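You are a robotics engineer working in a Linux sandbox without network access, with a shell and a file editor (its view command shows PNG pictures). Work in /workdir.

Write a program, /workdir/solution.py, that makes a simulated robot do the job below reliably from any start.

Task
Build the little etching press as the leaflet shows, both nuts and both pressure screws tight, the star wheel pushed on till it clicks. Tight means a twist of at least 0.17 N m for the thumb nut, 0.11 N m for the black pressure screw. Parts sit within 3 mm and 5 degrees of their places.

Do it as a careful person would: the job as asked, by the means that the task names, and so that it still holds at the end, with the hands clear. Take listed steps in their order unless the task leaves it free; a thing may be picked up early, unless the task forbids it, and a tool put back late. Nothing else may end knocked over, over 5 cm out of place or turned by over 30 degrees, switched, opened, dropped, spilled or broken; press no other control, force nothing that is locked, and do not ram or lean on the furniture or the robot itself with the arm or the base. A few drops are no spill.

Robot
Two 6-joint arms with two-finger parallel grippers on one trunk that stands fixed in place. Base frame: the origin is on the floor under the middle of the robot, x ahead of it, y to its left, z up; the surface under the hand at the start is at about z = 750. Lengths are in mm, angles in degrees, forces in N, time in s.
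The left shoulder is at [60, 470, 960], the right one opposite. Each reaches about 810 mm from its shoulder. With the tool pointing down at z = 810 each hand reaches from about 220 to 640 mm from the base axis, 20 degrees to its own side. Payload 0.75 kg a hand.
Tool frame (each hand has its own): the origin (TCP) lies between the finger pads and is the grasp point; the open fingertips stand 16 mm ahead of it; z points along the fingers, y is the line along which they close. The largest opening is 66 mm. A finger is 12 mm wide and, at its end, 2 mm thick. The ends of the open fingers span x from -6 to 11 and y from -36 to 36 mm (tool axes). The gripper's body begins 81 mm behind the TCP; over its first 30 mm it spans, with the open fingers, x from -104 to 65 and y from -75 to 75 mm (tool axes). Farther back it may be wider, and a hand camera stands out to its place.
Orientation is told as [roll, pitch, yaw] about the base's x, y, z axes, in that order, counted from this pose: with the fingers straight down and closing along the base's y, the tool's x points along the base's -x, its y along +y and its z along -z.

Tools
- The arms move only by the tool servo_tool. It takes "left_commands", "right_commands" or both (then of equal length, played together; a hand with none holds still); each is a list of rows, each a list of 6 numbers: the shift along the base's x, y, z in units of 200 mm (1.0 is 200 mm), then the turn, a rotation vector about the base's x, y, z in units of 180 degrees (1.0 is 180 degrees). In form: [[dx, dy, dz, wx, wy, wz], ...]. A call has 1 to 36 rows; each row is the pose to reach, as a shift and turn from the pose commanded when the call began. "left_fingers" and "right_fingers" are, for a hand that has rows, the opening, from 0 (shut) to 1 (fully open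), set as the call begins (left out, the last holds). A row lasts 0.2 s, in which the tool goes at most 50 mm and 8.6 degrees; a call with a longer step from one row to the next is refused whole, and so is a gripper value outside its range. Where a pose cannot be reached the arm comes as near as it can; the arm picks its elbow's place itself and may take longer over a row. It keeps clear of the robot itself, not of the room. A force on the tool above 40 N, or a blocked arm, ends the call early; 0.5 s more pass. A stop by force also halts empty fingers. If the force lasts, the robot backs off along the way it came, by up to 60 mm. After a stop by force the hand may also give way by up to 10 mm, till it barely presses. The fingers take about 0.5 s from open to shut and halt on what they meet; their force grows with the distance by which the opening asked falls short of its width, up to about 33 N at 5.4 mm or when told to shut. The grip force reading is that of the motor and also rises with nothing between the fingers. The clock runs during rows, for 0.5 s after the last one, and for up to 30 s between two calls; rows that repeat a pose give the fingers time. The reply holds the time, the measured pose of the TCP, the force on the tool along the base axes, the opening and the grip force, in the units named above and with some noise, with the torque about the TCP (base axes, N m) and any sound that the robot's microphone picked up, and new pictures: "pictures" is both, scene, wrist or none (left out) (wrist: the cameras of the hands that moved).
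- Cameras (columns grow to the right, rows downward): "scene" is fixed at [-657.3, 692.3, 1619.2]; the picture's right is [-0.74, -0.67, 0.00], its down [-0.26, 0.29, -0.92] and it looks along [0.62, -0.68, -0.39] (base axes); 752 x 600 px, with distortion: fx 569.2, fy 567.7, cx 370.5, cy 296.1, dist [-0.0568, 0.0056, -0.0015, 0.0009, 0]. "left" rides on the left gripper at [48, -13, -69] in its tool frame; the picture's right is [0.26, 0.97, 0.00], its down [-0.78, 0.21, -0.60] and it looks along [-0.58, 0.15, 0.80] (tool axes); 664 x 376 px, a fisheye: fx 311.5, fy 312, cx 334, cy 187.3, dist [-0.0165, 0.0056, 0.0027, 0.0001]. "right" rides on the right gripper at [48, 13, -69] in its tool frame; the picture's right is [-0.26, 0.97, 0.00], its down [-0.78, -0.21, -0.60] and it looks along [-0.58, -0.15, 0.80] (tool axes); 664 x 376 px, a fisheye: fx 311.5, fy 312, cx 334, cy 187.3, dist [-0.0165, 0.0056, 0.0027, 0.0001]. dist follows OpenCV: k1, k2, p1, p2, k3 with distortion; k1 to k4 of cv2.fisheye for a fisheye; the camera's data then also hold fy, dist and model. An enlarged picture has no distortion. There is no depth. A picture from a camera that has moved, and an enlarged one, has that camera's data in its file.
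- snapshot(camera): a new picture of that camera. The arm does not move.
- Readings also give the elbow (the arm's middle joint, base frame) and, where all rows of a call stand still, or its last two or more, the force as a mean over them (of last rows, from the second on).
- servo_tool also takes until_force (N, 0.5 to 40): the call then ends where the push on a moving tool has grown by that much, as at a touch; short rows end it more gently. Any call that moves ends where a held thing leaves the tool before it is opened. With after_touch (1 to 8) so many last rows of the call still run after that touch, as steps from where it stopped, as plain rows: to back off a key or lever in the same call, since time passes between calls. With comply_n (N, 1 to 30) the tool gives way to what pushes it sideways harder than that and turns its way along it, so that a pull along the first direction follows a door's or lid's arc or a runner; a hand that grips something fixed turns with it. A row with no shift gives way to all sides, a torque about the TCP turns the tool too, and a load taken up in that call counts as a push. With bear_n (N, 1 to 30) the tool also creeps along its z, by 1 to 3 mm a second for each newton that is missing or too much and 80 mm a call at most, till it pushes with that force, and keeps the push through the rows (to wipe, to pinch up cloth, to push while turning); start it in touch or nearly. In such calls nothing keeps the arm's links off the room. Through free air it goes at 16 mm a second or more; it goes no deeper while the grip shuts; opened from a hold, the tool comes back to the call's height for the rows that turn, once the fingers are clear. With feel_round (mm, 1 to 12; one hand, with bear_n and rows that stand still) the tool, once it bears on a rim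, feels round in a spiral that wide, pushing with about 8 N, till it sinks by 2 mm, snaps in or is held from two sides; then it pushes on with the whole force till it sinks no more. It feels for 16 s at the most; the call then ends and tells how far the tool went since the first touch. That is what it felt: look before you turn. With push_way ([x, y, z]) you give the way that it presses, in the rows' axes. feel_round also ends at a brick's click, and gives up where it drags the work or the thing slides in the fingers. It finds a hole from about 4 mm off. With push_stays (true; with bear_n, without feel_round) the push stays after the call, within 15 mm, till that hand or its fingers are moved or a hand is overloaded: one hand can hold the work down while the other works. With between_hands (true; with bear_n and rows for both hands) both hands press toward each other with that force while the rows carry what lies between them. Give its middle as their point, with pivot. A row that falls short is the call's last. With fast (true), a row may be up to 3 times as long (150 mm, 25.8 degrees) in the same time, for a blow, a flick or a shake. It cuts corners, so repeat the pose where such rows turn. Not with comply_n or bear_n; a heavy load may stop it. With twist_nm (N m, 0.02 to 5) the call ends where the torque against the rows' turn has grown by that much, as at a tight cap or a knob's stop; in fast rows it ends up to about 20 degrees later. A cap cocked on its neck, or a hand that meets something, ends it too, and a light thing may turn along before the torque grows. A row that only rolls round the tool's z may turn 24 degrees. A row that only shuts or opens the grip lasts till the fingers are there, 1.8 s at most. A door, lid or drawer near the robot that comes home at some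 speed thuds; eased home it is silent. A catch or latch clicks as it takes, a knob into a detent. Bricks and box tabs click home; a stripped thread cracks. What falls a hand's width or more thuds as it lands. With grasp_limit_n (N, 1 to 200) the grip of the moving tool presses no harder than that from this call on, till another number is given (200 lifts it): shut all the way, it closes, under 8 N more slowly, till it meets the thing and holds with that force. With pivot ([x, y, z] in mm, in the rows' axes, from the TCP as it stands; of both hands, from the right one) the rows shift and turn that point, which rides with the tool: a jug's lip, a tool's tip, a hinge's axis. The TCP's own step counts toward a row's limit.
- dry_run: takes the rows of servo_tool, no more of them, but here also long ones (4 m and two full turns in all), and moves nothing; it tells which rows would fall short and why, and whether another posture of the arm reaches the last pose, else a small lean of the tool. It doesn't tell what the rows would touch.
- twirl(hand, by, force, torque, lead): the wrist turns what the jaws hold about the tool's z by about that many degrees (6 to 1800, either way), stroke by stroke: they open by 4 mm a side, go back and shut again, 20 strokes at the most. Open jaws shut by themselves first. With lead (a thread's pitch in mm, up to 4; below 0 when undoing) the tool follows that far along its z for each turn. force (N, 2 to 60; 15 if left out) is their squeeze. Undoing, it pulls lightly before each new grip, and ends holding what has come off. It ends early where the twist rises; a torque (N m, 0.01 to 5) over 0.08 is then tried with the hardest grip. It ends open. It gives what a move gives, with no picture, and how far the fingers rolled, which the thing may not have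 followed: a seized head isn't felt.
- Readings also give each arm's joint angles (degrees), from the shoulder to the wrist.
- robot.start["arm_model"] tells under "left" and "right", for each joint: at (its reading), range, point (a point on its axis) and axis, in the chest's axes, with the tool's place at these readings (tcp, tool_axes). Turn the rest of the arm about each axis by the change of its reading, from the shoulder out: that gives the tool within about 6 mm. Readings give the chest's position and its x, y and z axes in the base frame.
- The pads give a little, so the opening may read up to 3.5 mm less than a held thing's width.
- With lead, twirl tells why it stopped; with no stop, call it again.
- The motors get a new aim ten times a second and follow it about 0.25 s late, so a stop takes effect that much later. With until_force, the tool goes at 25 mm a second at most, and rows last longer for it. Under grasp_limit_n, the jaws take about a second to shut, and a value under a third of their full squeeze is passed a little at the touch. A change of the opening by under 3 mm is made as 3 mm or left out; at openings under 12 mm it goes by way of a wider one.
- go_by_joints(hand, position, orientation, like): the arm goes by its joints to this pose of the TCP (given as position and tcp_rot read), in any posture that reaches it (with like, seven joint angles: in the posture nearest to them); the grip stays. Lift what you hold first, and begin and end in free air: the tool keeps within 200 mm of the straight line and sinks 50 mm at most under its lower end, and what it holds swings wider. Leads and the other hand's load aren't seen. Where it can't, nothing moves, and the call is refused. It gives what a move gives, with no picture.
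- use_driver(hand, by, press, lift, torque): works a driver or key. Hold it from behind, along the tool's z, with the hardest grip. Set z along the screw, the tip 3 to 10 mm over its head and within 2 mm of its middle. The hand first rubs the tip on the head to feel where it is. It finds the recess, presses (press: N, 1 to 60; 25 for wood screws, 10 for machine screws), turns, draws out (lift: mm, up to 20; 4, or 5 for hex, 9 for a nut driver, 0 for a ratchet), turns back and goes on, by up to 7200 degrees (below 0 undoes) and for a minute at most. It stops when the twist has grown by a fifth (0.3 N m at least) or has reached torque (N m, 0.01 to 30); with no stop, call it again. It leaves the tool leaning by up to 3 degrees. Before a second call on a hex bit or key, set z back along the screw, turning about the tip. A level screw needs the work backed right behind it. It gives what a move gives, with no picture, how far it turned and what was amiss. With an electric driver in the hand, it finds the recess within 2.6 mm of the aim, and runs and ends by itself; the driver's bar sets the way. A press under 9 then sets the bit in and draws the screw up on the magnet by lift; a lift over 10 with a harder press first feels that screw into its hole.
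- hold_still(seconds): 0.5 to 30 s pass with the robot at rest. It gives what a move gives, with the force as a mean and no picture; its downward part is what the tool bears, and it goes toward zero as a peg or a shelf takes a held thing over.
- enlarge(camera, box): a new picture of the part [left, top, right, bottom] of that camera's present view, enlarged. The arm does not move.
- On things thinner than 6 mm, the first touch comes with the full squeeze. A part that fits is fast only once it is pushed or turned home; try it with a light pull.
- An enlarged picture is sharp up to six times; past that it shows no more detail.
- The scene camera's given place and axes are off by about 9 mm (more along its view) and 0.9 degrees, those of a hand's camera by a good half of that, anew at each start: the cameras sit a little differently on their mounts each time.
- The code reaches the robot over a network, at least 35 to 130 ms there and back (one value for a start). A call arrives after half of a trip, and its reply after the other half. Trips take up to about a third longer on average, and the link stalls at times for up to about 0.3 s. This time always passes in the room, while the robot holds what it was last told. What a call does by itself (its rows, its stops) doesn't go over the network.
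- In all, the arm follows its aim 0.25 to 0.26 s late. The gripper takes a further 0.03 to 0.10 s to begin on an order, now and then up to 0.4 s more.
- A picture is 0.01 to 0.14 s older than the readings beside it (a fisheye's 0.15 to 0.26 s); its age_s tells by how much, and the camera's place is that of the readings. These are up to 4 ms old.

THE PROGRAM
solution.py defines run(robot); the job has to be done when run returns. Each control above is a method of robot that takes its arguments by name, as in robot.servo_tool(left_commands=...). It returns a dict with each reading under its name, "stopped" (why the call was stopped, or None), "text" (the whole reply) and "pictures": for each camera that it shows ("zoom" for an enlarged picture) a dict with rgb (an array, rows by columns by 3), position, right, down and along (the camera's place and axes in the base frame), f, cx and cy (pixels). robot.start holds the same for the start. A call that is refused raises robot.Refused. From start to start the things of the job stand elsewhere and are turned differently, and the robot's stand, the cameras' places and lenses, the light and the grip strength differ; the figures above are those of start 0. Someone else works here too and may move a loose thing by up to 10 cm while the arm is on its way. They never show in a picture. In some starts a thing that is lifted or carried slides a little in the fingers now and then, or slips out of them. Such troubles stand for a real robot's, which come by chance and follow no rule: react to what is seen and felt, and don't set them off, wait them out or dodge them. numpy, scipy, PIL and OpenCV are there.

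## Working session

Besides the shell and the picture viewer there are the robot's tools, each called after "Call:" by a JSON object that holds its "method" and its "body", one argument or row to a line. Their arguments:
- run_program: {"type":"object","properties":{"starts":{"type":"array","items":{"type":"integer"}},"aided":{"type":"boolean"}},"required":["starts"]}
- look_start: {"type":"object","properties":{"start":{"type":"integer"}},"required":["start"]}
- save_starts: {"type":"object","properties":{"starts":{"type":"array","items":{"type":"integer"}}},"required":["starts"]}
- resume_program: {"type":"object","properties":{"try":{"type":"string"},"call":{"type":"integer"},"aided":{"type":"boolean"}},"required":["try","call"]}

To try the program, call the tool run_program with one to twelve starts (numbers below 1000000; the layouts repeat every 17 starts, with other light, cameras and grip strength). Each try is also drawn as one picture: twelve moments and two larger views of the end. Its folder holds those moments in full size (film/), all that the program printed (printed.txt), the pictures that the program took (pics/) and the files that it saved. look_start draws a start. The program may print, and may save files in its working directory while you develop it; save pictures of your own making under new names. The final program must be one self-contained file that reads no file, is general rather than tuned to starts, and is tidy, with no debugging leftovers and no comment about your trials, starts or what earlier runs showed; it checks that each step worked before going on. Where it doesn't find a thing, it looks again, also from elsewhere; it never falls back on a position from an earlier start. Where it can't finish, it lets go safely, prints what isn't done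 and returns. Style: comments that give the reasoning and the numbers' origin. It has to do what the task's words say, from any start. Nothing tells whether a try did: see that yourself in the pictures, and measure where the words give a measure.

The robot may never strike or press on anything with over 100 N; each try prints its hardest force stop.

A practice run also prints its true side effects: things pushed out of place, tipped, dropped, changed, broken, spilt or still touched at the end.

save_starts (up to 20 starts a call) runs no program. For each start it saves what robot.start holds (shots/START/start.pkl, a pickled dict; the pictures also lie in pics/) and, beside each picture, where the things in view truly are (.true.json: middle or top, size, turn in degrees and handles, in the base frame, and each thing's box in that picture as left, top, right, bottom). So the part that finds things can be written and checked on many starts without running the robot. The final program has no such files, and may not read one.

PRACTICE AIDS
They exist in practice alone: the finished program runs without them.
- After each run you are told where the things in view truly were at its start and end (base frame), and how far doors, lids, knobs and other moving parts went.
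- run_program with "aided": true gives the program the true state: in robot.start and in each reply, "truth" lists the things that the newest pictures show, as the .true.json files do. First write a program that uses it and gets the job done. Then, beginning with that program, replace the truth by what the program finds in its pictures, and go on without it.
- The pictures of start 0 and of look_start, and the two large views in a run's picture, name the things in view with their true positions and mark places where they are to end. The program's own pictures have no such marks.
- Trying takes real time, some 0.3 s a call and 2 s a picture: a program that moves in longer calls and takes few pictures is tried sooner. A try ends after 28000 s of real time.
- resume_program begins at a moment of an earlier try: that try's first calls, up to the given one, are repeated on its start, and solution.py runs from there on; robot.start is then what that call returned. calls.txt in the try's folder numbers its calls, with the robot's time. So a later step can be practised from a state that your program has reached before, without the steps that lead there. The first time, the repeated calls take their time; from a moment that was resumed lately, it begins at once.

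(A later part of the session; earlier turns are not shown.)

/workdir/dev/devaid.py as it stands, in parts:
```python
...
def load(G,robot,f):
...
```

```bash
cd /workdir; cat src/70_plan.py src/80_handling.py src/90_job.py
```

```text
# ---------------------------------------------------------------------------------------------
# Choosing arm and grip. Where no single grip serves both to take a part and to seat it, the part
# is put down on the way, turned over or nearer to the other arm, and taken anew.
# ---------------------------------------------------------------------------------------------
BACK = 30.      # the open hand comes and goes along its own axis from this far
SPARE = 10.     # and opens this much wider than the part
LEG = 5.        # the cost of one more putting down and taking up, in the units of strain()


class Places:
    """Poses at which a part may be taken or let go, with a cost for each. It comes and goes along
    `way`, and is free of everything `entry` mm out. For a seat, `home` is where it is to end."""

    def __init__(self, poses, entry=12., costs=0., way=Z, home=None):
        self.poses, self.way, self.home = np.reshape(poses, (-1, 4, 4)), way, home
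        self.out = np.outer(np.broadcast_to(entry, len(self.poses)) + 14, way)
        self.costs = np.broadcast_to(costs, len(self.poses))


def rate(bench, arm, site, alike, places, grips, widths):
    """By place and grip (a tool pose in the part's axes): the cost, and the tool's pose."""
    tools = places.poses[:, None, None] @ alike @ grips[:, None]
    lean, tilt = angle(tools[..., :3, 2], -Z), abs(angle(tools[..., :3, 1], Z) - 90)
    cost = (lean / 60) ** 2 + (tilt / (25 if places.home is None else 45)) ** 2 + places.costs[:, None, None]
    index = np.argwhere((lean < 88) & (tilt < 58))
    i, j, k = index.T
    T, sums = tools[i, j, k], cost[i, j, k]
    q = arm.joints(T)
    sums += strain(q)
    for out, back in ((1, 0), (.5, 0), (0, BACK)):
        ok = np.isfinite(sums)
        other = arm.joints(pose(out * places.out[i[ok]]) @ T[ok] @ pose(-back * Z))
        sums[ok] += np.where(abs(other - q[ok]).max(-1) < 70, .3 * strain(other), np.inf)
    for width in np.unique(widths):
        for back in (0, 8, 18, BACK):
            ok = np.isfinite(sums) & (widths[j] == width)
            room = site.room(arm, T[ok] @ pose(-back * Z), min(width + SPARE, OPEN))
            sums[ok] += np.where(room > 0, .3 * (room < 1.5), np.inf)
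    for culprit, failed in bench.failures:
        if culprit is arm:
            apart = length(T[:, :3, 3] - failed[:3, 3]) / 40 + length(T[:, :3, :3] - failed[:3, :3]).sum(-1)
            sums += 2.5 * np.exp(-apart ** 2)
    cost[:] = np.inf
    cost[i, j, k] = sums
    i, j = np.indices(cost.shape[:2])
    return cost.min(2), tools[i, j, cost.argmin(2)]


def free_poses(site, kind):
    """Poses in which the part could be put down on the board, at its roomiest spots."""
    gap = cv2.distanceTransform((site.heights == BOARD_TOP).astype(np.uint8), cv2.DIST_L2, 3)
    spots = np.array(grid(range(BOARD[0], BOARD[1], 8), range(BOARD[2], BOARD[3], 8), [BOARD_TOP]))
    room = np.minimum(gap[tuple((spots[:, :2] - site.CORNER).astype(int).T)], 60) - length(spots) / 100
    poses = []
    while room.max() > 22 and len(poses) < 16:
        spot = spots[room.argmax()]
        poses.append(pose(spot) @ kind.lying(30, steady=True))
        room[length(spots - spot) < 75] = 0
    poses = np.vstack(poses)
    P = at(poses, kind.shape.P[::4]) * [1, 1, 0]
    return poses[((site.over(P, 8) == -BOARD_TOP) & (ground(P) == BOARD_TOP)).all(1)]


class Plan:
    """The cheapest way for a part to one of the seats, with at most two stops."""

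    def __init__(self, bench, part, seats, shelves=()):
        self.bench, self.part, self.site = bench, part, bench.site(part)
        self.seats, self.shelves, self.stops = seats, shelves, None
        self.finish = np.vstack([self.table(seat) for seat in seats]).min(0)

    def table(self, places):
        """The costs by place, arm and grip."""
        kind = self.part.kind
        return np.stack([rate(self.bench, arm, self.site, kind.alike, places, kind.grips, kind.widths)[0] + kind.risks
                         for arm in self.bench.arms], 1)

    def add_stops(self):
        """Works out what the rest of the way costs from each stop, and by each arm and grip."""
        kind = self.part.kind
        poses = free_poses(self.site, kind)
        rolls = kind.round * (abs(poses[:, 2, 2]) < .5) * (5 if kind.raised else 1.5)
        poses, rolls = np.array([*poses, *self.shelves]), np.r_[rolls, [0] * len(self.shelves)]
        tables = np.vstack([self.table(Places(some)) for some in np.array_split(poses, len(poses) // 40 + 1)])
        self.onward = self.finish
        for _ in range(2):
            rest = LEG + rolls + (tables + self.onward).min((1, 2))
            self.onward = np.minimum(self.finish, (tables + rest[:, None, None]).min(0))
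        self.stops = Places(poses, costs=np.minimum(rest, 99))      # a useless stop still frees the hand

    def taking(self):
        """The cost, the arm to take the part with, the tool's pose in the part's axes, the width there."""
        kind, here = self.part.kind, Places(self.part.T, self.part.entry)
        first = self.table(here)[0]
        costs = first + self.finish
        if not costs.min() < first.min() + self.finish.min() + LEG:
            self.add_stops()
            costs = first + self.onward
        note('plan', kind.name, self.part.middle(), 'take', first.min(1), 'finish', self.finish.min(1), 'direct', (first + self.finish).min(1), 'best', costs.min(1))  # DEV
        i, j = np.unravel_index(costs.argmin(), costs.shape)
        arm = self.bench.arms[i]
        tool = rate(self.bench, arm, self.site, kind.alike, here, kind.grips[[j]], kind.widths[[j]])[1][0, 0]
        return costs.min(), arm, inv(self.part.T) @ tool, kind.widths[j]

    def putting(self, arm):
        """Where to put the part, as it really sits in the hand: the places, which of them, the tool's pose."""
        part = self.part

        def best(places):
            costs, tools = rate(self.bench, arm, self.site, part.kind.alike, places, inv(part.grip)[None], np.r_[part.width])
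            return costs.min(), places, costs.argmin(), tools[costs.argmin(), 0]

        options = [best(seat) for seat in self.seats]
        if self.stops is None and min(option[0] for option in options) > self.finish.min() + 2 * LEG:
            self.add_stops()
        if self.stops is not None:
            options.append(best(self.stops))
        cost, places, i, tool = min(options, key=lambda option: option[0])
        note('put', [round(float(o[0]), 1) for o in options], places.home is not None, places.poses[i][:3, 3], 'lean', angle(tool[:3, 2], -Z))  # DEV
        if not np.isfinite(cost):
            raise Trouble(f'there is no place for the {part.kind.name} as it is held')
        return places, i, tool


# ---------------------------------------------------------------------------------------------
# Taking and putting.
# ---------------------------------------------------------------------------------------------
def misfit(kind, T, goal):
    """How far the part at T is from the goal, in mm and degrees, whichever way round it lies."""
    turned = length(as_step(inv(goal @ kind.alike) @ T)[:, 3:]).min()
    if kind.round:
        turned = angle((goal @ kind.alike)[:, :3, 2], T[:3, 2]).min()
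    return length(at(T, kind.shape.middle) - at(goal, kind.shape.middle)), turned


def locate(bench, arm, part, doubt):
    """Looks at a lying part from where the hand is, and corrects its pose. False if it is not there."""
    kind = part.kind
    picture = arm.look(kind.shape, part.T)
    blockers = bench.blockers(part, picture)
    fits = [Fit(kind.shape, part.T, [picture], doubt * np.array([1, 1, 1, 1, 1, 1.5]), span, blockers) for span in (1, doubt)]
    if max(fit.score for fit in fits) < .62 and doubt > 2:
        again = bench.match(kind, part.middle(), picture, 15)
        fits += [again.fit] if again else []
    fit = max(fits, key=lambda fit: fit.score)
    note('  locate', kind.name, [round(float(f.score), 2) for f in fits], fit.weakest, fit.count, 'moved', as_step(inv(part.T) @ fit.T), 'at', at(fit.T, kind.shape.middle), truth(arm, kind, fit.T))  # DEV
    keep(picture, kind.shape, fit.T, 'locate', blockers)  # DEV
    if fit.score < kind.sure - .08 or fit.count < 30:
        return False
    part.T, part.fit = fit.T, fit
    return True


def inspect(bench, arm):
    """Finds how the part sits in the hand. The pads centre it and square it; it may slide or swing between them."""
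    part, shape = arm.held, arm.held.kind.shape
    if arm.width < part.width - 6:
        raise Trouble(f'the {part.kind.name} has left the hand')
    picture = arm.look(shape, arm.tool() @ part.grip)
    tool = arm.tool(picture.q)
    part.T = tool @ part.grip
    blockers, fits = bench.blockers(part, picture), []
    for slips in ([(0, 0, 0)], grid([-4, 0, 4], [-4, 0, 4], [-24, -12, 0, 12, 24])):
        for x, z, swing in slips:
            T = tool @ pose((x, 0, z + 10)) @ turn(Y, swing) @ pose(-10 * Z) @ part.grip
            fits += [Fit(shape, T, [picture], [3, 1, 3, 2.5, 7, 2.5], span, blockers, axes=tool) for span in (.7, 2.5)]
        fit = max(fits, key=lambda fit: fit.score)
        if fit.score > part.kind.sure + .05:
            break
    note('  inspect', part.kind.name, len(fits), fit.score, fit.count, 'slid', as_step(inv(tool) @ fit.T @ inv(part.grip)), 'w', arm.width, 'at', at(fit.T, shape.middle), truth(arm, part.kind, fit.T))  # DEV
    keep(picture, shape, fit.T, 'inspect', blockers)  # DEV
    if fit.score < .4:
        raise Trouble(f'the {part.kind.name} cannot be made out in the hand')
    part.T, part.grip = fit.T, inv(tool) @ fit.T


def let_go(arm, width):
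    """Opens a little and draws the hand back along its own axis."""
    arm.set_fingers(min(width + SPARE, OPEN))
    if arm.held:
        arm.held.grip = None
    arm.held, arm.bias = None, arm.bias * .5
    arm.glide(arm.tool() @ pose(-BACK * Z), rest=4)


def grasp(bench, arm, part, grip, width):
    """Comes to the part along the tool's axis, looking twice on the way, and shuts the fingers on it."""
    kind, site, planned = part.kind, bench.site(), part.T
    bench.use(arm).set_fingers(min(width + SPARE, OPEN), grasp_limit_n=kind.squeeze)

    def short_of(back):
        return part.T @ grip @ pose(-back * Z)

    for back in (2 * BACK, BACK):
        line = arm.joints(np.array([short_of(b) for b in (BACK, back)]))
        if reachable(line).all() and np.ptp(line, axis=0).max() < 70 and site.clears(arm, line, False).all() \
                and travel(arm, site, line[-1]):
            break
    else:
        raise Trouble(f'there is no way to the {kind.name}')
    for back, doubt in ((20, 4), (7, 1.5)):
        if not locate(bench, arm, part, doubt):
            bench.lose(part)
            raise Trouble(f'the {kind.name} is not where it was')
        if length(as_step(inv(planned @ grip) @ part.T @ grip)) > 14:
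            raise Trouble(f'the {kind.name} lies otherwise than was planned for')
        arm.glide(short_of(back), 8, rest=4, learn=.7)
        note('  near', back, as_step(inv(short_of(back)) @ arm.tool()))  # DEV
    arm.glide(short_of(0), 4, rest=3)
    note('  at', as_step(inv(short_of(0)) @ arm.tool()))  # DEV
    arm.set_fingers(0)
    arm.opening = width
    note('  shut', arm.width, width, arm.reply[arm.name + '_grasp_force'], as_step(inv(short_of(0)) @ arm.tool()))  # DEV
    if not -5 < arm.width - width < 2.5:
        let_go(arm, max(width, arm.width))
        raise Trouble(f'the fingers have not shut squarely on the {kind.name}')
    if part.untouched and kind.raised:
        bench.stands.append((kind.stand, part.T))
    part.grip, part.width, part.untouched, arm.held = inv(arm.tool()) @ part.T, width, False, part


def take(bench, arm, part, grip, width):
    grasp(bench, arm, part, grip, width)
    arm.glide(pose((part.entry + 14) * Z) @ arm.tool(), rest=4, learn=.7)
    inspect(bench, arm)


def line_up(bench, arm, plan):
    """Brings the held part before its place. Gives the places, the part's goal and its entry there."""
    part = arm.held
    for _ in range(3):
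        places, i, tool = plan.putting(arm)
        bench.trying = arm, tool
        goal = tool @ part.grip
        if not travel(arm, plan.site, arm.joints(pose(places.out[i]) @ tool)):
            raise Trouble(f'there is no way to bring the {part.kind.name}')
        inspect(bench, arm)
        if length(as_step(inv(tool) @ goal @ inv(part.grip))) < 4:
            return places, goal, length(places.out[i]) - 14
    raise Trouble(f'the {part.kind.name} keeps sliding in the fingers')


def insert(arm, goal, entry, way):
    """Moves the held part in along the way. The joints' play leaves each move a little off, so the
    part nears the mouth in ever shorter moves, each of which takes out what the last one missed."""
    part = arm.held

    def move(out, learn):
        arm.glide(pose(out * way) @ goal @ inv(part.grip), 5, rest=3, learn=learn)
        off = at(arm.tool() @ part.grip, part.kind.shape.middle) - at(goal, part.kind.shape.middle) - out * way
        note('    in', out, off, as_step(arm.tool() @ part.grip @ inv(goal))[3:], np.array(arm.reply[arm.name + '_wrist_force']))  # DEV
        return off @ way, length(np.cross(off, way))

    for out in (9, 6, 4, 3, 2.5, 2):
        if move(entry + out, .7)[1] < .5 and out < 5:
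            break
    for out in [*np.arange(entry - 7, 4, -22), .3]:
        if move(out, .3)[0] > 2.5 and move(out - 2, .3)[0] > 4:
            arm.glide(pose((entry + 14) * way) @ goal @ inv(part.grip), rest=4)
            raise Trouble(f'the {part.kind.name} does not go in')


def put(bench, arm, plan):
    """Puts the held part where the plan says. True if that is its seat and it is seen to sit there."""
    part = arm.held
    places, goal, entry = line_up(bench, arm, plan)
    insert(arm, goal, entry, places.way)
    let_go(arm, part.width)
    part.T, part.entry = goal, entry
    if places.home is not None:
        alike = places.home @ part.kind.alike
        part.T = alike[length(as_step(inv(alike) @ goal)[:, 3:]).argmin()]
        part.entry += goal[2, 3] - part.T[2, 3]
    seen = locate(bench, arm, part, 2)
    if places.home is not None:
        note('  seated', seen, misfit(part.kind, part.T, places.home))  # DEV
        part.seated = True
    return part.seated


def recover(bench):
    """After trouble: notes what has left a hand."""
    for arm in bench.arms:
        if arm.held:
            arm.read(arm.robot.hold_still(seconds=.5))
            if arm.width < arm.held.width - 6:
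                arm.held.T = arm.tool() @ arm.held.grip
                bench.lose(arm.held)
                arm.held = None
                arm.set_fingers(20)
    if bench.trying:
        bench.failures.append(bench.trying)
    bench.trying = None


def install(bench, kind, seats, shelves=(), finish=put):
    """Gets a part of that kind into one of the seats, by as many moves and tries as it takes."""
    for _ in range(14):
        try:
            arm = next((arm for arm in bench.arms if arm.held), None)
            plans = [Plan(bench, part, seats, shelves) for part in ([arm.held] if arm else bench.loose(kind))]
            plan = plans[0]
            if not arm:
                (cost, arm, grip, width), plan = min(((p.taking(), p) for p in plans), key=lambda pair: pair[0][0])
                if not np.isfinite(cost):
                    bench.lose(plan.part)
                    raise Trouble(f'no grip gets the {kind.name} to its seat')
                bench.trying = arm, plan.part.T @ grip
                note('take', arm.name, kind.name, 'lean', angle((plan.part.T @ grip)[:3, 2], -Z), 't', arm.reply['t'])  # DEV
                take(bench, arm, plan.part, grip, width)
            if finish(bench, arm, plan):
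                return plan.part
        except Trouble as trouble:
            note('TROUBLE', trouble)  # DEV
            reason = trouble
            recover(bench)
    raise Trouble(f'the {kind.name} is not in place')


# ---------------------------------------------------------------------------------------------
# The job, in the leaflet's order. Heights follow from the models: the slots' floor is at 12 and
# their mouth at 105, the V of a block holds a bearing 16 over its foot, and so on upward.
# ---------------------------------------------------------------------------------------------
def seat(x, y, z, entry, R=SAME, slide=0, way=Z):
    """Where the hand cannot follow a part to the bottom of its slot, the part may slide the last
    `slide` mm by itself; the less the better. In the slot's very mouth it may also be a little askew,
    which lends the arm a centimetre of reach."""
    home = pose((x, y, z)) @ R
    choices = [(h, 0, 0) for h in np.linspace(slide, 0, int(slide / 2) + 1)]
    if slide > entry - 10:
        choices += grid(np.arange(slide, slide - 7, -2), [-3, 0, 3], [-1.2, 0, 1.2])
    h, roll, yaw = np.array(choices, float).T
    poses = pose(np.outer(h, Z) + (x, y, z)) @ turn(X, roll) @ turn(Z, yaw) @ R
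    return Places(poses, entry - h, h / 8 + abs(roll) / 4 + abs(yaw), way, home)


BED_STOPS = [seat(0, y, 43, 83) for y in (-58, -46, 46, 58)]
STEPS = [(SHORT, [seat(CHEEK, 0, 12, 93, slide=89)]), (SHORT, [seat(-CHEEK, 0, 12, 93, slide=89)]),
         (LOWER, [seat(0, 0, 28, 87, ON_SIDE, 40)]),
         (GUIDE, [seat(0, -NOTCH, 35, 13, ON_SIDE, 2)]), (GUIDE, [seat(0, NOTCH, 35, 13, ON_SIDE, 2)]),
         (BED, BED_STOPS), (FELT, [seat(0, 0, 51, 75)]), (UPPER, [seat(0, 0, 71, 44, ON_SIDE, 10)]),
         (TALL, [seat(CHEEK, 0, 75.3, 30, slide=22)]), (TALL, [seat(-CHEEK, 0, 75.3, 30, slide=22)]),
         (CROSSHEAD, [seat(0, 0, 105, 21, slide=2)]),
         (NUT, [seat(CHEEK, -STUD, 113, 13)]), (NUT, [seat(-CHEEK, STUD, 113, 13)]),
         (SCREW, [seat(CHEEK, 0, 101.3, 24)]), (SCREW, [seat(-CHEEK, 0, 101.3, 24)]),
         (STAR, [seat(-48, 0, 71, 20, turn(Y, -90), way=-X)])]


def centre_bed(bench, bed):
    """The posts leave no room for fingers at the bed's middle, so it is put on its rollers off centre,
    taken anew near its outer end and rolled home."""
    home = pose((0, 0, 43)) @ turn(Z, 180 * (bed.T[0, 0] < 0))
    grips = pinches(grid([0], [-72, -60, 60, 72], [4.5]), X, FROM_ABOVE, 1.5)
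    for _ in range(5):
        try:
            site, ends = bench.site(bed), Places([bed.T, home], entry=0)
            costs = np.array([rate(bench, arm, site, SAME[None], ends, grips, np.full(len(grips), 58))[0].sum(0)
                              for arm in bench.arms])
            i, j = np.unravel_index(costs.argmin(), costs.shape)
            if not np.isfinite(costs.min()):
                break
            arm = bench.arms[i]
            bench.trying = arm, bed.T @ grips[j]
            grasp(bench, arm, bed, grips[j], 58)
            inspect(bench, arm)
            for share in (.6, .6, .6, 1):
                level = pose((0, 0, bed.T[2, 3] - 43)) @ home
                here = arm.tool() @ bed.grip
                arm.glide(here @ step(share * as_step(inv(here) @ level)) @ inv(bed.grip), 4, rest=3, learn=.5)
                note('    roll', as_step(arm.tool() @ bed.grip))  # DEV
            bed.T = arm.tool() @ bed.grip
            let_go(arm, 58)
            if locate(bench, arm, bed, 2) and np.all(np.less(misfit(BED, bed.T, home), (1.8, 1.5))):
                return
        except Trouble as trouble:
            note('TROUBLE', trouble)  # DEV
            recover(bench)
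    raise Trouble('the bed is not centred')
```

```bash
cd /workdir; cat src/20_pictures.py src/60_search.py src/05_dev.py
```

```text
# ---------------------------------------------------------------------------------------------
# Pictures, and fitting a model's edges to them.
# ---------------------------------------------------------------------------------------------
class Picture:
    """A hand camera's picture. Whoever takes it adds q (the joints) and camera (its pose)."""

    def __init__(self, data):
        self.rgb = np.asarray(data['rgb'])
        self.size = np.array(self.rgb.shape[1::-1])
        self.f = np.array([data['f'], data.get('fy', data['f'])])
        self.centre = np.array([data['cx'], data['cy']]) - .5       # pixel middles lie at halves
        self.bend = np.r_[data['dist'][3::-1], 1] if data.get('model') == 'fisheye' else None
        U, _, Vt = np.linalg.svd(np.c_[data['right'], data['down'], data['along']])
        self.told = pose(data['position'], U @ Vt)
        self.q = self.camera = self.fingers = None
        self.cast, self.kept = np.ones(3), {}

    def project(self, P):
        """Pixels of points given in the camera's axes."""
        if self.bend is None:
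            return self.centre + self.f * P[..., :2] / np.maximum(P[..., 2:], 1e-3)
        r = np.maximum(length(P[..., :2]), 1e-9)
        a = np.minimum(np.arctan2(r, P[..., 2]), 1.5)
        return self.centre + self.f * P[..., :2] * (a * np.polyval(self.bend, a * a) / r)[..., None]

    def rays(self, uv):
        m = (np.asarray(uv, float) - self.centre) / self.f
        if self.bend is None:
            return unit(np.concatenate([m, np.ones_like(m[..., :1])], -1))
        a = d = np.maximum(length(m), 1e-9)[..., None]
        for _ in range(6):
            a = d / np.polyval(self.bend, a * a)
        return np.concatenate([m / d * np.sin(a), np.cos(a)], -1)

    def pixels(self, P):
        return self.project(at(inv(self.camera), P))

    def on_plane(self, uv, z):
        """Where the pixels' rays meet the level z."""
        eye, rays = self.camera[:3, 3], self.rays(uv) @ self.camera[:3, :3].T
        return eye + rays * ((z - eye[2]) / np.minimum(rays[..., 2], -.05))[..., None]

    def shows(self, uv, margin=4):
        """Which pixels lie in the picture and are not behind the hand's own fingers."""
        inside = (uv > margin).all(-1) & (uv < self.size - 1 - margin).all(-1)
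        if self.fingers is None:
            return inside
        return inside & ~self.sample(self.fingers, uv)

    def sample(self, layer, uv):
        u, v = np.moveaxis(np.clip(uv + .5, 0, self.size - 1).astype(int), -1, 0)
        return layer[v, u]

    def blurred(self, scale):
        if scale not in self.kept:
            self.kept[scale] = cv2.GaussianBlur(self.rgb.astype(np.float32), (0, 0), .6 * scale)
        return self.kept[scale]

    def colour(self, name):
        """A mask of the pixels of that colour, with the camera's cast taken out. The table has hue 33
        at saturation 0.4, the bushes 30 at 0.45, brass 41 to 45 at 0.65."""
        if name not in self.kept:
            hue, saturation, value = cv2.split(cv2.cvtColor(self.blurred(1) / np.float32(255 * self.cast),
                                                            cv2.COLOR_RGB2HSV))
            bright = np.percentile(value[::4, ::4], 80)
            lit = value > .12 * bright
            mask = {'green': lambda: (abs(hue - 150) < 40) & (saturation > .2) & lit,
                    'red': lambda: (abs(hue - 182) > 164) & (saturation > .45) & lit,
                    'brass': lambda: (abs(hue - 49) < 13) & (saturation > .5) & lit,
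                    'wood': lambda: (abs(hue - 28) < 9) & (saturation > .33) & lit,
                    'black': lambda: (value < .45 * bright) & ((saturation < .3) | ~lit),
                    'pale': lambda: saturation < .3}[name]()
            self.kept[name] = mask if self.fingers is None else mask & ~self.fingers
        return self.kept[name]

    def edge_maps(self, scale):
        """For eight directions, how clear an edge of that direction lies within a pixel; the picture
        is shrunk by scale. Edges across the direction count against it, so that clutter scores low."""
        if ('edges', scale) not in self.kept:
            small = cv2.resize(self.rgb, None, fx=1 / scale, fy=1 / scale, interpolation=cv2.INTER_AREA)
            small = cv2.GaussianBlur(small.astype(np.float32), (0, 0), .6)
            gx, gy = (cv2.Sobel(small, -1, *order, scale=1 / 8) for order in ((1, 0), (0, 1)))
            xx, yy, xy = (gx * gx).sum(2), (gy * gy).sum(2), (gx * gy).sum(2)
            contrast = (xx + yy) / (small.mean(2) + 25) ** 2
            strength = contrast / (contrast + .05 ** 2)
            twice = np.arctan2(2 * xy, xx - yy)
            if self.fingers is not None:
                strength *= cv2.resize(self.fingers.astype(np.uint8), small.shape[1::-1]) == 0
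            maps = np.array([cv2.dilate(strength * np.maximum(np.cos(twice - k * np.pi / 4), 0) ** 3,
                                        np.ones((3, 3))) for k in range(8)])
            self.kept['edges', scale] = (maps - .3 * np.roll(maps, 4, 0)).astype(np.float16)
        return self.kept['edges', scale]

    def edges_across(self, uv, normal, reach):
        """Where the picture has edges along each normal within reach pixels, and how clear (0 to 1)."""
        scale = max(1, int(reach / 8))
        n = int(np.ceil(reach / scale)) + 3
        d, along = np.arange(-n, n + 1) * scale, normal[:, ::-1] * [1, -1]
        profile = 0
        for t in (-3, -1.5, 0, 1.5, 3):
            m = (uv[:, None] + t * scale ** .5 * along[:, None] + d[:, None] * normal[:, None]).astype(np.float32)
            profile += cv2.remap(self.blurred(scale), m[..., 0], m[..., 1], cv2.INTER_LINEAR,
                                 borderMode=cv2.BORDER_REPLICATE) / 5
        slope = length(gaussian_filter1d(profile, .8, axis=1, order=1))
        a, b, c = slope[:, 2:-4], slope[:, 3:-3], slope[:, 4:-2]
        peak = (b > a) & (b >= c)
        where = d[3:-3] + scale * np.where(peak, .5 * (a - c) / np.minimum(a - 2 * b + c, -1e-9), 0)
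        contrast = (b / (profile[:, 3:-3].mean(2) + 25)) ** 2
        return where, np.where(peak, contrast / (contrast + .03 ** 2), 0)


NUDGES = step(np.eye(6) * .01)


def seen_edges(shape, T, picture, blockers=()):
    """The model's edge points that the picture should show, their pixels and the edges' normals there."""
    Tc = inv(picture.camera) @ T
    P, D = shape.edges(inv(Tc)[:3, 3])
    uv = picture.project(at(Tc, P))
    along = picture.project(at(Tc, P + D)) - uv
    seen = picture.shows(uv) & (length(along) > .25 * picture.f[0] / length(at(Tc, P)))
    for other, place in blockers:
        if seen.any():
            seen[seen] = ~other.hides(at(inv(place) @ T, P[seen]), at(inv(place), picture.camera[:3, 3]))
    return P[seen], uv[seen], unit(along[seen])[:, ::-1] * [1, -1]


class Fit:
    """The pose T near the given one at which the model's edges lie on those of the pictures.

    doubt holds the standard deviations of the expected pose (shift of its middle, turn), along `axes`.
    The search begins `span` mm to both sides of each edge and narrows to 3 pixels. score is the mean
    clearness of the edges found within about a pixel: over 0.5 for the right thing, about 0.3 for
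    anything else. evidence also counts their length, to choose between models; weakest is the score
    of the side that shows least."""

    def __init__(self, shape, T, pictures, doubt, span, blockers=(), expected=None, axes=SAME):
        self.T, self.score, self.count, self.evidence, self.weakest = T, 0, 0, 0, 0
        expected = T if expected is None else expected
        R = (inv(axes) @ expected)[:3, :3]
        A = np.block([[R, R @ np.cross(np.eye(3), np.radians(shape.middle)).T], [0 * R, R]]) / np.c_[doubt]
        self.weight = prior = A.T @ A
        picture = pictures[-1]
        reach = min(span * picture.f[0] / length(at(T, shape.middle) - picture.camera[:3, 3]), 48)
        for reach in np.geomspace(max(reach, 4), 3, int(np.log(max(reach, 4) / 3) / .4) + 2):
            rows = []
            for picture in pictures:
                P, uv, normal = seen_edges(shape, self.T, picture, blockers)
                if len(P):
                    moved = picture.project(at(inv(picture.camera) @ self.T @ NUDGES, P))
                    out = normal * np.sign(((uv - uv.mean(0)) * normal).sum(1))[:, None]
                    rows.append((((moved - uv) * normal).sum(2).T / .01, out, *picture.edges_across(uv, normal, reach)))
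            if not rows:
                return
            J, out, where, clear = map(np.concatenate, zip(*rows))
            off, x, i = as_step(inv(expected) @ self.T), np.zeros(6), np.arange(len(J))
            for spread in reach * np.array([.7, .6, .5, .42, .35, .3, .3]):
                pull = clear * np.exp(-.5 * ((where - (J @ x)[:, None]) / spread) ** 2)
                best = pull.argmax(1)
                weighted = J.T * pull[i, best] / (2 * spread) ** 2
                self.weight = prior + weighted @ J
                x = np.linalg.solve(self.weight, weighted @ where[i, best] - prior @ off)
            self.T = self.T @ step(x)
        scores = (clear * np.exp(-.5 * ((where - (J @ x)[:, None]) / 1.2) ** 2)).max(1)
        self.score, self.count = scores.mean(), len(J)
        self.evidence = (self.score - .3) * self.count * shape.pitch
        sides = circle(0, 1, 12)[0][:, :2] @ out.T > .87
        self.weakest = min((scores[side].mean() for side in sides if side.mean() > .06), default=0)


def slide(shape, poses, picture, within):
    """Slides the sketch of each pose over the picture by up to `within` mm. Gives the best scores and
    the poses, shifted on their level to where they score so, best first."""
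    Tc = inv(picture.camera) @ poses
    middle = at(Tc, shape.middle)
    per_mm = picture.f[0] / np.median(length(middle))
    scale = max(1, int(round(shape.radius * per_mm / 24)))
    maps = picture.edge_maps(scale)
    P, D = map(np.array, zip(*[shape.sketch(eye) for eye in inv(Tc)[:, :3, 3]]))
    uv = picture.project(at(Tc, P))
    along = picture.project(at(Tc, P + D)) - uv
    direction = np.round(np.arctan2(-along[..., 0], along[..., 1]) * 8 / np.pi).astype(int) % 8
    n = int(within * per_mm / scale / 2) + 1
    shifts = 2 * (np.indices((2 * n + 1, 2 * n + 1)).reshape(2, -1).T - n)
    spots = np.round((uv + .5) / scale - .5).astype(np.int32)
    scores, best = [], []
    for k, (u, v) in zip(direction, np.swapaxes(spots, 1, 2)):
        score = maps[k, np.clip(v + shifts[:, 1:], 0, maps.shape[1] - 1),
                     np.clip(u + shifts[:, :1], 0, maps.shape[2] - 1)].mean(1, dtype=np.float32)
        scores.append(score.max())
        best.append(shifts[score.argmax()])
    middles, order = at(poses, shape.middle), np.argsort(scores)[::-1]
    found = picture.on_plane(picture.project(middle) + scale * np.array(best), middles[:, 2])
    return np.array(scores)[order], (pose(found - middles) @ poses)[order]


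# ---------------------------------------------------------------------------------------------
# Finding the loose parts and keeping track of them.
# ---------------------------------------------------------------------------------------------
class Part:
    def __init__(self, kind, T, fit=None):
        self.kind, self.T, self.fit = kind, T, fit
        self.grip = self.width = None       # while it is held: its pose in the tool's axes, its width there
        self.untouched, self.seated, self.entry = True, False, 12.      # entry: see Places

    def middle(self):
        return at(self.T, self.kind.shape.middle)

    def covers(self, P, grow=3):
        return self.kind.shape.holds(at(inv(self.T), np.atleast_2d(P)), grow)

    def meets(self, other):
        inner = at(other.T, .8 * other.kind.shape.corners + .2 * other.kind.shape.middle)
        return self.covers(inner, 0).mean() > .1 or self.covers(other.middle(), 0)[0]


def convincing(kind, fit, picture):
    """Whether the fit is the part. Glare can hide its colour, so a very clear outline does without."""
    uv = picture.pixels(at(fit.T, kind.tinted))
    uv = uv[picture.shows(uv)]
    tinted = len(uv) and picture.sample(picture.colour(kind.colour), uv).mean() > .5
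    return fit.score > (kind.sure if tinted else max(kind.sure, .72)) and fit.weakest > .28


def in_view(shape, T, picture, blockers=()):
    """The share of the shape's edges that the picture shows."""
    P = at(T, shape.sketch(at(inv(T), picture.camera[:3, 3]))[0])
    seen = picture.shows(picture.pixels(P))
    for other, place in blockers:
        seen &= ~other.hides(at(inv(place), P), at(inv(place), picture.camera[:3, 3]))
    return seen.mean()


def on_table(P):
    """Where a part could lie: the table ends 35 mm before the board, and the leaflet stands behind it."""
    x, y = P[..., 0], abs(P[..., 1])
    return (x > BOARD[0] - 35) & (x < np.where(y > 215, 320, 143)) & (y < 680)


def guesses(kind, spot, picture, within):
    """The likeliest poses of such a part near the spot, with their scores, best first."""
    flat = kind.lying(7.5 if kind.shape.radius > 40 else 15)
    around = np.array(grid([-1, 1], [-1, 1], [0]))
    levels = ground(spot + around * min(kind.shape.radius + 4, 45))
    poses = [pose(z * Z) @ flat for z in {*levels, *(levels + kind.raised * (levels == BOARD_TOP))}]
    if np.ptp(levels) and not kind.raised:      # it may lean on the board's edge, one end on the table
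        leaning = turn(np.cross(levels @ around, Z), np.degrees(np.arctan(np.c_[[2.5, 4.5, 6.5]] / kind.shape.radius * 1.4)))
        poses += list(pose((TABLE_TOP + 5) * Z) @ leaning @ flat)
    return slide(kind.shape, pose(spot * [1, 1, 0]) @ np.vstack(poses), picture, within)


def fit_lying(kind, T, picture, span, blockers=()):
    """Fits a part that lies on something. Near the board's edge it may be well tilted."""
    at_edge = np.ptp(ground(at(T, kind.shape.corners * 1.2))) > 0 and not kind.raised
    doubt = [10, 10, 3, 8, 8, 10] if at_edge else [10, 10, 1, 4, 4, 10] if kind is SCREW else [10, 10, 1, 1, 1, 10]
    return Fit(kind.shape, T, [picture], doubt, span, blockers)


def seeds(picture, kinds):
    """Spots worth a closer look, each with the kinds that could lie there."""
    eye, found = picture.camera[:3, 3], []
    for colour in {kind.colour for kind in kinds} - {'pale'} | ({'black'} if STAR in kinds else set()):
        mask = cv2.morphologyEx(picture.colour(colour).astype(np.uint8), cv2.MORPH_CLOSE, np.ones((3, 3)))
        _, _, stats, centres = cv2.connectedComponentsWithStats(cv2.morphologyEx(mask, cv2.MORPH_OPEN, np.ones((4, 4))))
        spots = picture.on_plane(centres[1:], 5)
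        for spot, area in zip(spots, stats[1:, 4] * (length(spots - eye) / picture.f[0]) ** 2):
            rivals = [k for k in KINDS if ('black' if k is STAR else k.colour) == colour      # the star by its hub
                      and 60 < area < 3 * k.shape.radius ** 2 + 300 and (k is not BUSH or ground(spot) == BOARD_TOP)]
            if set(rivals) & set(kinds) and on_table(spot) and length(spot - eye) < 450:
                if max(guesses(k, spot, picture, 16 + k.shape.radius / 4)[0][0] for k in rivals) > .3:
                    found.append((spot, rivals))
    # Steel and felt have no colour to go by, so their outlines are tried all over the picture.
    pale = [k for k in KINDS if k.colour == 'pale']
    cells = np.array(grid(range(-220, 320, 60), range(-660, 680, 60), [10.]))
    cells = cells[picture.shows(picture.pixels(cells), 20) & (length(cells - eye) < 430) & on_table(cells)]
    for kind in [k for k in pale if k in kinds]:
        hits = [slide(kind.shape, pose(cell * [1, 1, 0]) @ kind.lying(7.5), picture, 36) for cell in cells]
        for _, poses in sorted(hits, key=lambda hit: -hit[0][0])[:kind.count + 2]:
            fit = Fit(kind.shape, poses[0], [picture], [10, 10, 6, 1, 1, 10], 7)
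            if fit.score > kind.sure and on_table(at(fit.T, .8 * kind.shape.corners)).all():
                found.append((at(fit.T, kind.shape.middle), pale))
    return sorted(found, key=lambda seed: length(seed[0] - eye))


class Bench:
    """The two arms, and all that is known to stand before them."""

    def __init__(self, robot):
        self.arms = [Arm(robot, 'left'), Arm(robot, 'right')]
        self.parts, self.stands = [], []
        self.failures = []      # (arm, tool pose) of tries that went wrong, so that the next try differs
        self.trying, self.lost_at = None, np.zeros(3)

    def solids(self, without=None):
        return [(FRAME, SAME)] + [(p.kind.shape, p.T) for p in self.parts if p is not without and p.grip is None]

    def site(self, without=None):
        stands = [(p.kind.stand, p.T) for p in self.parts if p.kind.raised and p.untouched]
        return Site(self.solids(without) + [(LEAFLET, SAME)] + self.stands + stands)

    def blockers(self, part, picture):
        """The solids that may hide some of the part."""
        eye, shape = picture.camera[:3, 3], part.kind.shape
        sight = between(part.middle(), eye, 15)
        return [(other, T) for other, T in self.solids(part)
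                if length(sight - at(T, other.middle)).min() < other.radius + shape.radius]

    def missing(self):
        return [k for k in KINDS if sum(p.kind is k for p in self.parts) < k.count]

    def use(self, arm):
        """Takes the other arm out of this one's way."""
        for other in self.arms:
            if other is not arm:
                park(other, self.site())
        return arm

    def get_bearings(self):
        """Until the frame is found, the hands stay over anything that could stand on the table."""
        unknown = Site([(Shape([box(-499, 399, -849, 849, 0, 140)], pitch=900), SAME)])
        for arm, other in zip(self.arms[::-1], self.arms):
            park(other, unknown)
            find_frame(arm, unknown)
            calibrate(arm, self.site())

    def match(self, kind, spot, picture, within):
        """The part of that kind that the picture shows near the spot, if it does."""
        scores, poses = guesses(kind, spot, picture, within)
        frame = [(FRAME, SAME)] if length(spot) < 260 else []
        fits = [fit_lying(kind, T, picture, 4, frame) for T in poses[:5][scores[:5] > .28]]
        fits = [fit for fit in fits if convincing(kind, fit, picture) and in_view(kind.shape, fit.T, picture, frame) > .8]
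        best = max(fits, key=lambda fit: fit.evidence, default=None)
        return best and Part(kind, best.T, best)

    def adopt(self, part, picture):
        """Notes the part, unless something known explains that place in the picture as well."""
        known = [p for p in self.parts if p.grip is None and (p.meets(part) or part.meets(p))]
        if any(p.seated or fit_lying(p.kind, p.T, picture, 3).evidence > .97 * part.fit.evidence for p in known):
            return
        note('  adopt', part.kind.name, part.middle(), part.fit.score, int(part.fit.evidence), [p.kind.name for p in known])  # DEV
        self.parts = [p for p in self.parts if p not in known] + [part]

    def identify(self, arm, spot, rivals):
        """Has a closer look at the spot and notes the parts that explain it best."""
        picture = arm.zoom(spot, max(k.shape.radius for k in rivals) + 22)
        found = [self.match(kind, spot, picture, 16 + kind.shape.radius / 4) for kind in rivals]
        note('identify', spot, [(k.name[:5], p and (round(float(p.fit.score), 2), int(p.fit.evidence))) for k, p in zip(rivals, found)])  # DEV
        for part in sorted(filter(None, found), key=lambda p: -p.fit.evidence):
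            self.adopt(part, picture)

    def scan(self, arm, picture, kinds):
        """Looks through a picture for parts of these kinds that are not yet known."""
        done = []
        for spot, rivals in seeds(picture, kinds):
            sight = between(spot - 15 * unit(picture.camera[:3, 3] - spot), spot + 45 * unit(picture.camera[:3, 3] - spot), 3)
            known = [p for p in self.parts if p.grip is None and (p.seated or p.fit.score > .58) and p.covers(sight).any()]
            if not (any(p.kind in rivals or p.kind.shape.radius > 40 for p in known) or FRAME.holds(sight, 2).any()
                    or any(length(spot - s) < 15 and r == rivals for s, r in done)):
                done.append((spot, rivals))
                self.identify(arm, spot, rivals)

    def look_over(self, arm, spot, kinds):
        """Searches the table round the spot from high enough to pass over anything unknown."""
        site = self.site()
        q = views(self.use(arm), site, spot, (260, 320), 45, 2000)
        q = q[at(arm.tool(q), np.vstack([arm.skin, FINGERTIP]))[..., 2].min(1) > 140]
        if travel_to_best(arm, site, q, angle(arm.camera(q)[:, :3, 2], -Z) / 8):
            self.scan(arm, arm.snapshot(), kinds)

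    def nearest_arm(self, spot):
        return min(self.arms, key=lambda arm: length(spot - arm.told_foot[:3, 3]))

    def survey(self):
        """Each hand looks over its side of the table; while something is missing, also between those
        looks and farther out."""
        for k, y in enumerate(range(480, -481, -160)):
            for x in (-180, 50)[::(-1) ** k]:
                self.look_over(self.nearest_arm(np.array([x, y, 0])), np.array([x, y, 0.]), KINDS)
        self.search(lambda: [k for k in self.missing() if k is not BUSH], self.arms[1].tool()[:3, 3])

    def search(self, wanted, near):
        """Looks from ever new places, beginning near that point, until no kind is wanted any more."""
        spots = np.array(grid([-200, -70, 60, 200], range(-560, 561, 160), [0.]))
        spots = list(np.vstack([near * [1, 1, 0], spots[on_table(spots)]]))
        while wanted() and spots:
            near = spots.pop(np.argmin(length(np.array(spots) - near)))
            self.look_over(self.nearest_arm(near), near, wanted())

    def lose(self, part):
        self.parts.remove(part)
        self.lost_at = part.middle()

    def loose(self, kind):
        """The parts of that kind that are yet to be built in, the surest ones if too many were seen.
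        It searches for them first if need be."""
        self.search(lambda: [kind] if kind in self.missing() else [], self.lost_at)
        parts = [p for p in self.parts if p.kind is kind]
        parts = [p for p in sorted(parts, key=lambda p: -p.fit.score - p.seated)[:kind.count] if not p.seated]
        if not parts:
            raise Trouble(f'the {kind.name} is nowhere to be seen')
        return parts
import pickle, time, os  # DEV
def note(*a):  # DEV
    import numpy  # DEV
    with numpy.printoptions(precision=2, suppress=True, linewidth=200), open('notes.txt', 'a') as f:  # DEV
        print('%.0f|' % time.process_time(), *[round(float(x), 2) if isinstance(x, (float, numpy.floating)) else x for x in a], file=f)  # DEV
def truth(arm, kind, T):  # DEV
    import sys; sys.path.insert(0, '/workdir/dev'); import devaid  # DEV
    return devaid.truth(arm, kind, T)  # DEV
def keep(*a):  # DEV
    import sys; sys.path.insert(0, '/workdir/dev'); import devaid  # DEV
    return devaid.keep(globals(), *a)  # DEV
```

```bash
cd /workdir; cat dev/x_play.py dev/x_job.py dev/devaid.py dev/build.py dev/mos.py dev/truth.py
```

```text
def run(robot):
    rng=np.random.default_rng(int(os.getcwd().split('start')[-1]));L=[]
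    arms=[Arm(robot,'left'),Arm(robot,'right')]
    for a,s in zip(arms,(-1,1)):
        a.anchor()
        for q0 in ([s*10,62,25,s*40,85,10],[s*20,25,75,0,80,30]):
            q0=np.array(q0,float);a.follow(paced(a.q,q0,40),rest=4)
            u=inverse(inv(a.shoulder)@a.aim);side=a.side.copy();side[side==0]=1;S=[]
            for k in range(70):
                rev=rng.random(6)<.2;side=np.where(rev,-side,side)
                u=u+side*(rng.choice([0,0,.04,.08,.15,.3,.6],6)+rev*2*PLAY*rng.uniform(.5,1.1,6))
                a.send(np.array([a.shoulder@forward(u)]*4))
                S.append((u,a.q,a.reply[a.name+'_joint angles'],a.reply['t'],0))
                if k%10==9:
                    a.read(robot.hold_still(seconds=4));S.append((u,a.q,a.reply[a.name+'_joint angles'],a.reply['t'],1))
            L.append((a.name,S))
        a.follow(paced(a.q,np.array([-s*20,0,90,0,80,0.]),40),rest=1)
    pickle.dump(L,open('play.pkl','wb'))
def run(robot):
    import sys;sys.path.insert(0,'/workdir/dev');import devaid
    b=Bench(devaid.Proxy(robot))
    b.get_bearings();b.survey();note('SAVED',devaid.save(b,'s0'))
    for p in b.parts: note(p.kind.name,p.middle(),p.fit.score)
    try:
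        for n,(kind,seats) in enumerate(STEPS[:11]):
            part=install(b,kind,seats,[STEPS[4][1][0].home] if n==3 else [])
            if kind is BED: centre_bed(b,part)
            note('SAVED',n+1,devaid.save(b,'s%d'%(n+1)))
    except Trouble as t: print('FAILED',t)
    for a in b.arms: park(a,b.site())
import os,pickle,numpy as np,cv2
from truth import FR
N=[0];LAST={}
def start(): return int(os.getcwd().split('start')[-1].split('_')[0])
class Proxy:
    def __init__(s,r): s.r=r;s.start=r.start;s.Refused=r.Refused;s.n=0
    def __getattr__(s,k):
        f=getattr(s.r,k)
        def g(**a):
            s.n+=1;o=f(**a)
            if o.get('pictures'): LAST['truth']=o.get('truth')
            return o
        return g
def truth(arm,kind,T):
    t=LAST.get('truth')
    if not t: return ''
    if isinstance(t,dict): t=t.get('things',t)
    m=T[:3,:3]@kind.shape.middle+T[:3,3];o=np.array([*FR[start()%17],765])
    c=[(np.linalg.norm(np.array(x['centre'])-o-m),i) for i,x in enumerate(t) if kind.name in x['name'] and 'centre' in x]
    if not c: return 'TRUE none'
    x=t[min(c)[1]];return 'TRUE %s yaw %s tilt %s'%((np.array(x['centre'])-o).astype(int),x.get('yaw'),x.get('tilt'))
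def keep(G,p,shape,T,tag,blockers=()):
    k=460/p.rgb.shape[0];I=cv2.resize(p.rgb,None,fx=k,fy=k,interpolation=cv2.INTER_AREA)
    for u in G['seen_edges'](shape,T,p,blockers)[1]: cv2.circle(I,tuple(np.round(((u+.5)*k-.5)*8).astype(int)),5,(0,255,255),-1,cv2.LINE_AA,3)
    N[0]+=1;cv2.imwrite('k%03d_%s.jpg'%(N[0],tag),I[:,:,::-1]);G['note']('     pic',N[0])
def save(b,name):
    r=b.arms[0].robot
    st=dict(n=r.n,arms=[{k:v for k,v in vars(a).items() if k not in('robot','reply','lens','held')} for a in b.arms],
        parts=[(p.kind.name,{k:v for k,v in vars(p).items() if k not in('kind','fit')},p.fit.score) for p in b.parts],
        stands=[T for s,T in b.stands],start={k:v for k,v in r.start.items()},held=[b.parts.index(a.held) if a.held else None for a in b.arms])
    pickle.dump(st,open(name+'.pkl','wb'));return r.n
def load(G,robot,f):
    st=pickle.load(open(f,'rb'));r=Proxy(robot);now=r.start;r.start=st['start'];b=G['Bench'](r);r.n=st['n']
    class F: pass
    for n,v,s in st['parts']:
        p=G['Part']([k for k in G['KINDS'] if k.name==n][0],None,F());p.fit.score=s;vars(p).update(v);b.parts.append(p)
    for a,v,h in zip(b.arms,st['arms'],st['held']):
        vars(a).update(v);a.reply=now;a.held=None if h is None else b.parts[h]
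    return b
import sys,glob,re
final='final' in sys.argv
src=''.join(open(f).read() for f in sorted(glob.glob('/workdir/src/[0-9]*.py')))
if final: src=''.join(l for l in src.splitlines(True) if '# DEV' not in l)
open('/workdir/dev/lib.py','w').write(src)
extra=[a for a in sys.argv[1:] if a.endswith('.py')]
if extra: src+='\n'+open(extra[0]).read()
if 'lib' not in sys.argv: open('/workdir/solution.py','w').write(src)
import sys,pickle,cv2,numpy as np,re
def mosaic(I,cols,size=None,out='/tmp/a.png',labels=None):
    if size: I=[cv2.resize(i,(size,int(size*i.shape[0]/i.shape[1])),interpolation=cv2.INTER_AREA) for i in I]
    H=max(i.shape[0] for i in I);W=max(i.shape[1] for i in I)
    M=np.zeros((H*((len(I)+cols-1)//cols),W*cols,3),np.uint8)
    for k,i in enumerate(I):
        y,x=k//cols*H,k%cols*W
        M[y:y+i.shape[0],x:x+i.shape[1]]=i
        if labels: cv2.putText(M,labels[k],(x+4,y+16),0,0.55,(255,255,0),2)
    cv2.imwrite(out,M[:,:,::-1])
if __name__=='__main__':
    L=pickle.load(open(sys.argv[1]+'/log.pkl','rb'))[1]
    S=[l for l in L if re.fullmatch(sys.argv[2],l[0])]
    mosaic([l[2]['rgb'][::-1,::-1] for l in S],int(sys.argv[3]),int(sys.argv[4]),labels=[l[0] for l in S])
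import json,glob,numpy as np
FR={0:(555,-100),1:(555,50),2:(455,100),3:(455,-100),6:(455,-100),4:(505,-150),5:(555,0),16:(555,0),7:(455,0),8:(455,100),12:(455,100),13:(455,100),15:(455,100),9:(505,150),10:(505,150),11:(455,150),14:(455,50)}
def things(k):
    L={}
    for f in glob.glob(f'/workdir/shots/{k%17}/pics/*.true.json'):
        for t in json.load(open(f))['things']:
            t['w']=np.array(t['centre'])-[*FR[k%17],765];L[(t['name'],tuple(t['centre']))]=t
    return list(L.values())
if __name__=='__main__':
  for k in range(17):
    print(k,FR[k],' '.join('%s(%d,%d,%d%s)'%(t['name'].split()[0][:2]+t['name'].split()[-1][0],*t['w'],'/%d'%t['tilt'] if t['tilt'] and 'screw' not in t['name'] else '') for t in things(k) if any(w in t['name'] for w in('block','nut','screw','star'))))
```

```bash
cd /workdir/dev; cat > pl1.py <<'E'
import pickle,numpy as np
np.set_printoptions(precision=2,suppress=True,linewidth=200)
from lib import *
for r in ('017_start3','017_start21'):
    L=pickle.load(open(f'../runs/{r}/play.pkl','rb'))
    for name,S in L:
        u=np.array([s[0] for s in S]);q=np.array([s[1] for s in S]);ja=np.array([s[2] for s in S]);h=np.array([s[4] for s in S])
        qj=np.c_[-ja[:,0],ja[:,1]+11.2,ja[:,3]-11.1,-ja[:,4],ja[:,5],-ja[:,6]]
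        print(r,name,'q0',q[0],'q-qj mean',(q-qj).mean(0),'sd',(q-qj).std(0))
        d=q-u
        # fit play: q=clip(q,u+c-w,u+c+w)
        out=[]
        for j in range(6):
            best=None
            for w in np.arange(0,1.2,.01):
                x=np.zeros(len(u));x[0]=u[0,j]+0
                p=u[0,j]
                for k in range(len(u)):
                    p=np.clip(p,u[k,j]-w,u[k,j]+w);x[k]=p
                e=(q[:,j]-x)[8:];
                if best is None or e.std()<best[0]: best=(e.std(),w,e.mean())
            out.append(best)
        print(np.array(out).T)
        i=np.flatnonzero(h);print('creep in hold',(q[i]-q[i-1]).std(0),abs(q[i]-q[i-1]).max(0))
E
python pl1.py
```

```text
017_start3 left q0 [ -9.9   61.9   24.84 -39.99  85.35  10.48] q-qj mean [-0.01 -0.05  0.04 -0.01 -0.12  0.01] sd [0.03 0.08 0.14 0.04 0.08 0.07]
[[ 0.06  0.25  0.58  0.1   0.36  0.21]
 [ 0.3   0.65  0.06  0.14  0.01  0.16]
 [ 0.01  1.27  0.96  0.26 -0.14  0.14]]
creep in hold [0.05 0.11 0.14 0.06 0.08 0.09] [0.07 0.17 0.27 0.13 0.13 0.13]
017_start3 left q0 [-20.47  24.39  75.19   0.33  79.99  30.37] q-qj mean [ 0.01 -0.   -0.07 -0.03 -0.08 -0.03] sd [0.03 0.04 0.06 0.04 0.05 0.04]
[[ 0.07  0.12  0.18  0.11  0.19  0.16]
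 [ 0.3   0.57  0.38  0.09  0.05  0.2 ]
 [ 0.06  0.86  0.61 -0.01 -0.    0.09]]
creep in hold [0.05 0.05 0.1  0.04 0.06 0.05] [0.08 0.07 0.25 0.09 0.11 0.09]
017_start3 right q0 [ 9.75 61.86 25.08 40.11 85.42  9.44] q-qj mean [17.85 -0.05  0.03 78.03 -0.11 17.25] sd [1.67 0.08 0.15 2.22 0.09 1.22]
[[ 0.08  0.3   0.65  0.11  0.39  0.26]
 [ 0.2   0.41  0.11  0.08  0.    0.06]
 [ 0.05  1.26  0.9  -0.33 -0.   -0.03]]
creep in hold [0.03 0.06 0.19 0.03 0.05 0.06] [0.05 0.1  0.37 0.08 0.11 0.09]
017_start3 right q0 [20.15 24.48 75.13  0.18 79.71 30.22] q-qj mean [43.36  0.01 -0.07  6.28 -0.08 57.07] sd [1.51 0.04 0.05 3.59 0.05 3.1 ]
[[ 0.08  0.11  0.14  0.11  0.17  0.13]
 [ 0.23  0.58  0.39  0.08  0.03  0.16]
 [ 0.06  0.96  0.73 -0.05 -0.11  0.1 ]]
creep in hold [0.05 0.05 0.11 0.06 0.05 0.05] [0.11 0.08 0.25 0.09 0.15 0.14]
017_start21 left q0 [ -9.93  62.02  24.14 -39.82  84.59  10.74] q-qj mean [-0.01 -0.04  0.03 -0.01 -0.12 -0.01] sd [0.03 0.08 0.14 0.04 0.08 0.06]
[[ 0.06  0.22  0.41  0.15  0.29  0.16]
 [ 0.3   0.71  0.19  0.08  0.03  0.2 ]
 [-0.02  1.5   0.33  0.26  0.09 -0.07]]
creep in hold [0.04 0.13 0.16 0.03 0.09 0.06] [0.05 0.23 0.28 0.08 0.22 0.16]
017_start21 left q0 [-19.89  24.73  75.03   0.25  79.86  30.26] q-qj mean [ 0.01  0.01 -0.07 -0.03 -0.08 -0.04] sd [0.04 0.04 0.05 0.04 0.05 0.05]
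[[ 0.07  0.12  0.14  0.12  0.19  0.13]
 [ 0.31  0.61  0.33  0.08  0.04  0.25]
 [-0.07  0.93  0.51  0.    0.17 -0.06]]
creep in hold [0.08 0.08 0.08 0.07 0.05 0.08] [0.15 0.13 0.25 0.16 0.1  0.19]
017_start21 right q0 [10.07 62.11 24.42 40.15 84.95  9.99] q-qj mean [16.03 -0.03  0.   74.38 -0.1  25.47] sd [2.44 0.08 0.14 2.56 0.09 3.75]
[[ 0.05  0.19  0.34  0.13  0.26  0.18]
 [ 0.27  0.71  0.03  0.07  0.07  0.19]
 [-0.02  1.54  0.47 -0.28  0.07  0.03]]
creep in hold [0.04 0.1  0.2  0.04 0.1  0.06] [0.05 0.31 0.34 0.06 0.19 0.12]
017_start21 right q0 [20.55 24.98 73.9  -0.21 80.19 30.78] q-qj mean [45.5   0.02 -0.08  1.76 -0.07 56.46] sd [1.76 0.04 0.05 1.85 0.05 4.2 ]
[[ 0.09  0.12  0.14  0.11  0.18  0.13]
 [ 0.25  0.59  0.42  0.08  0.08  0.25]
 [-0.03  1.03  0.62  0.   -0.05  0.  ]]
creep in hold [0.04 0.06 0.08 0.06 0.05 0.06] [0.07 0.08 0.13 0.09 0.11 0.09]
```

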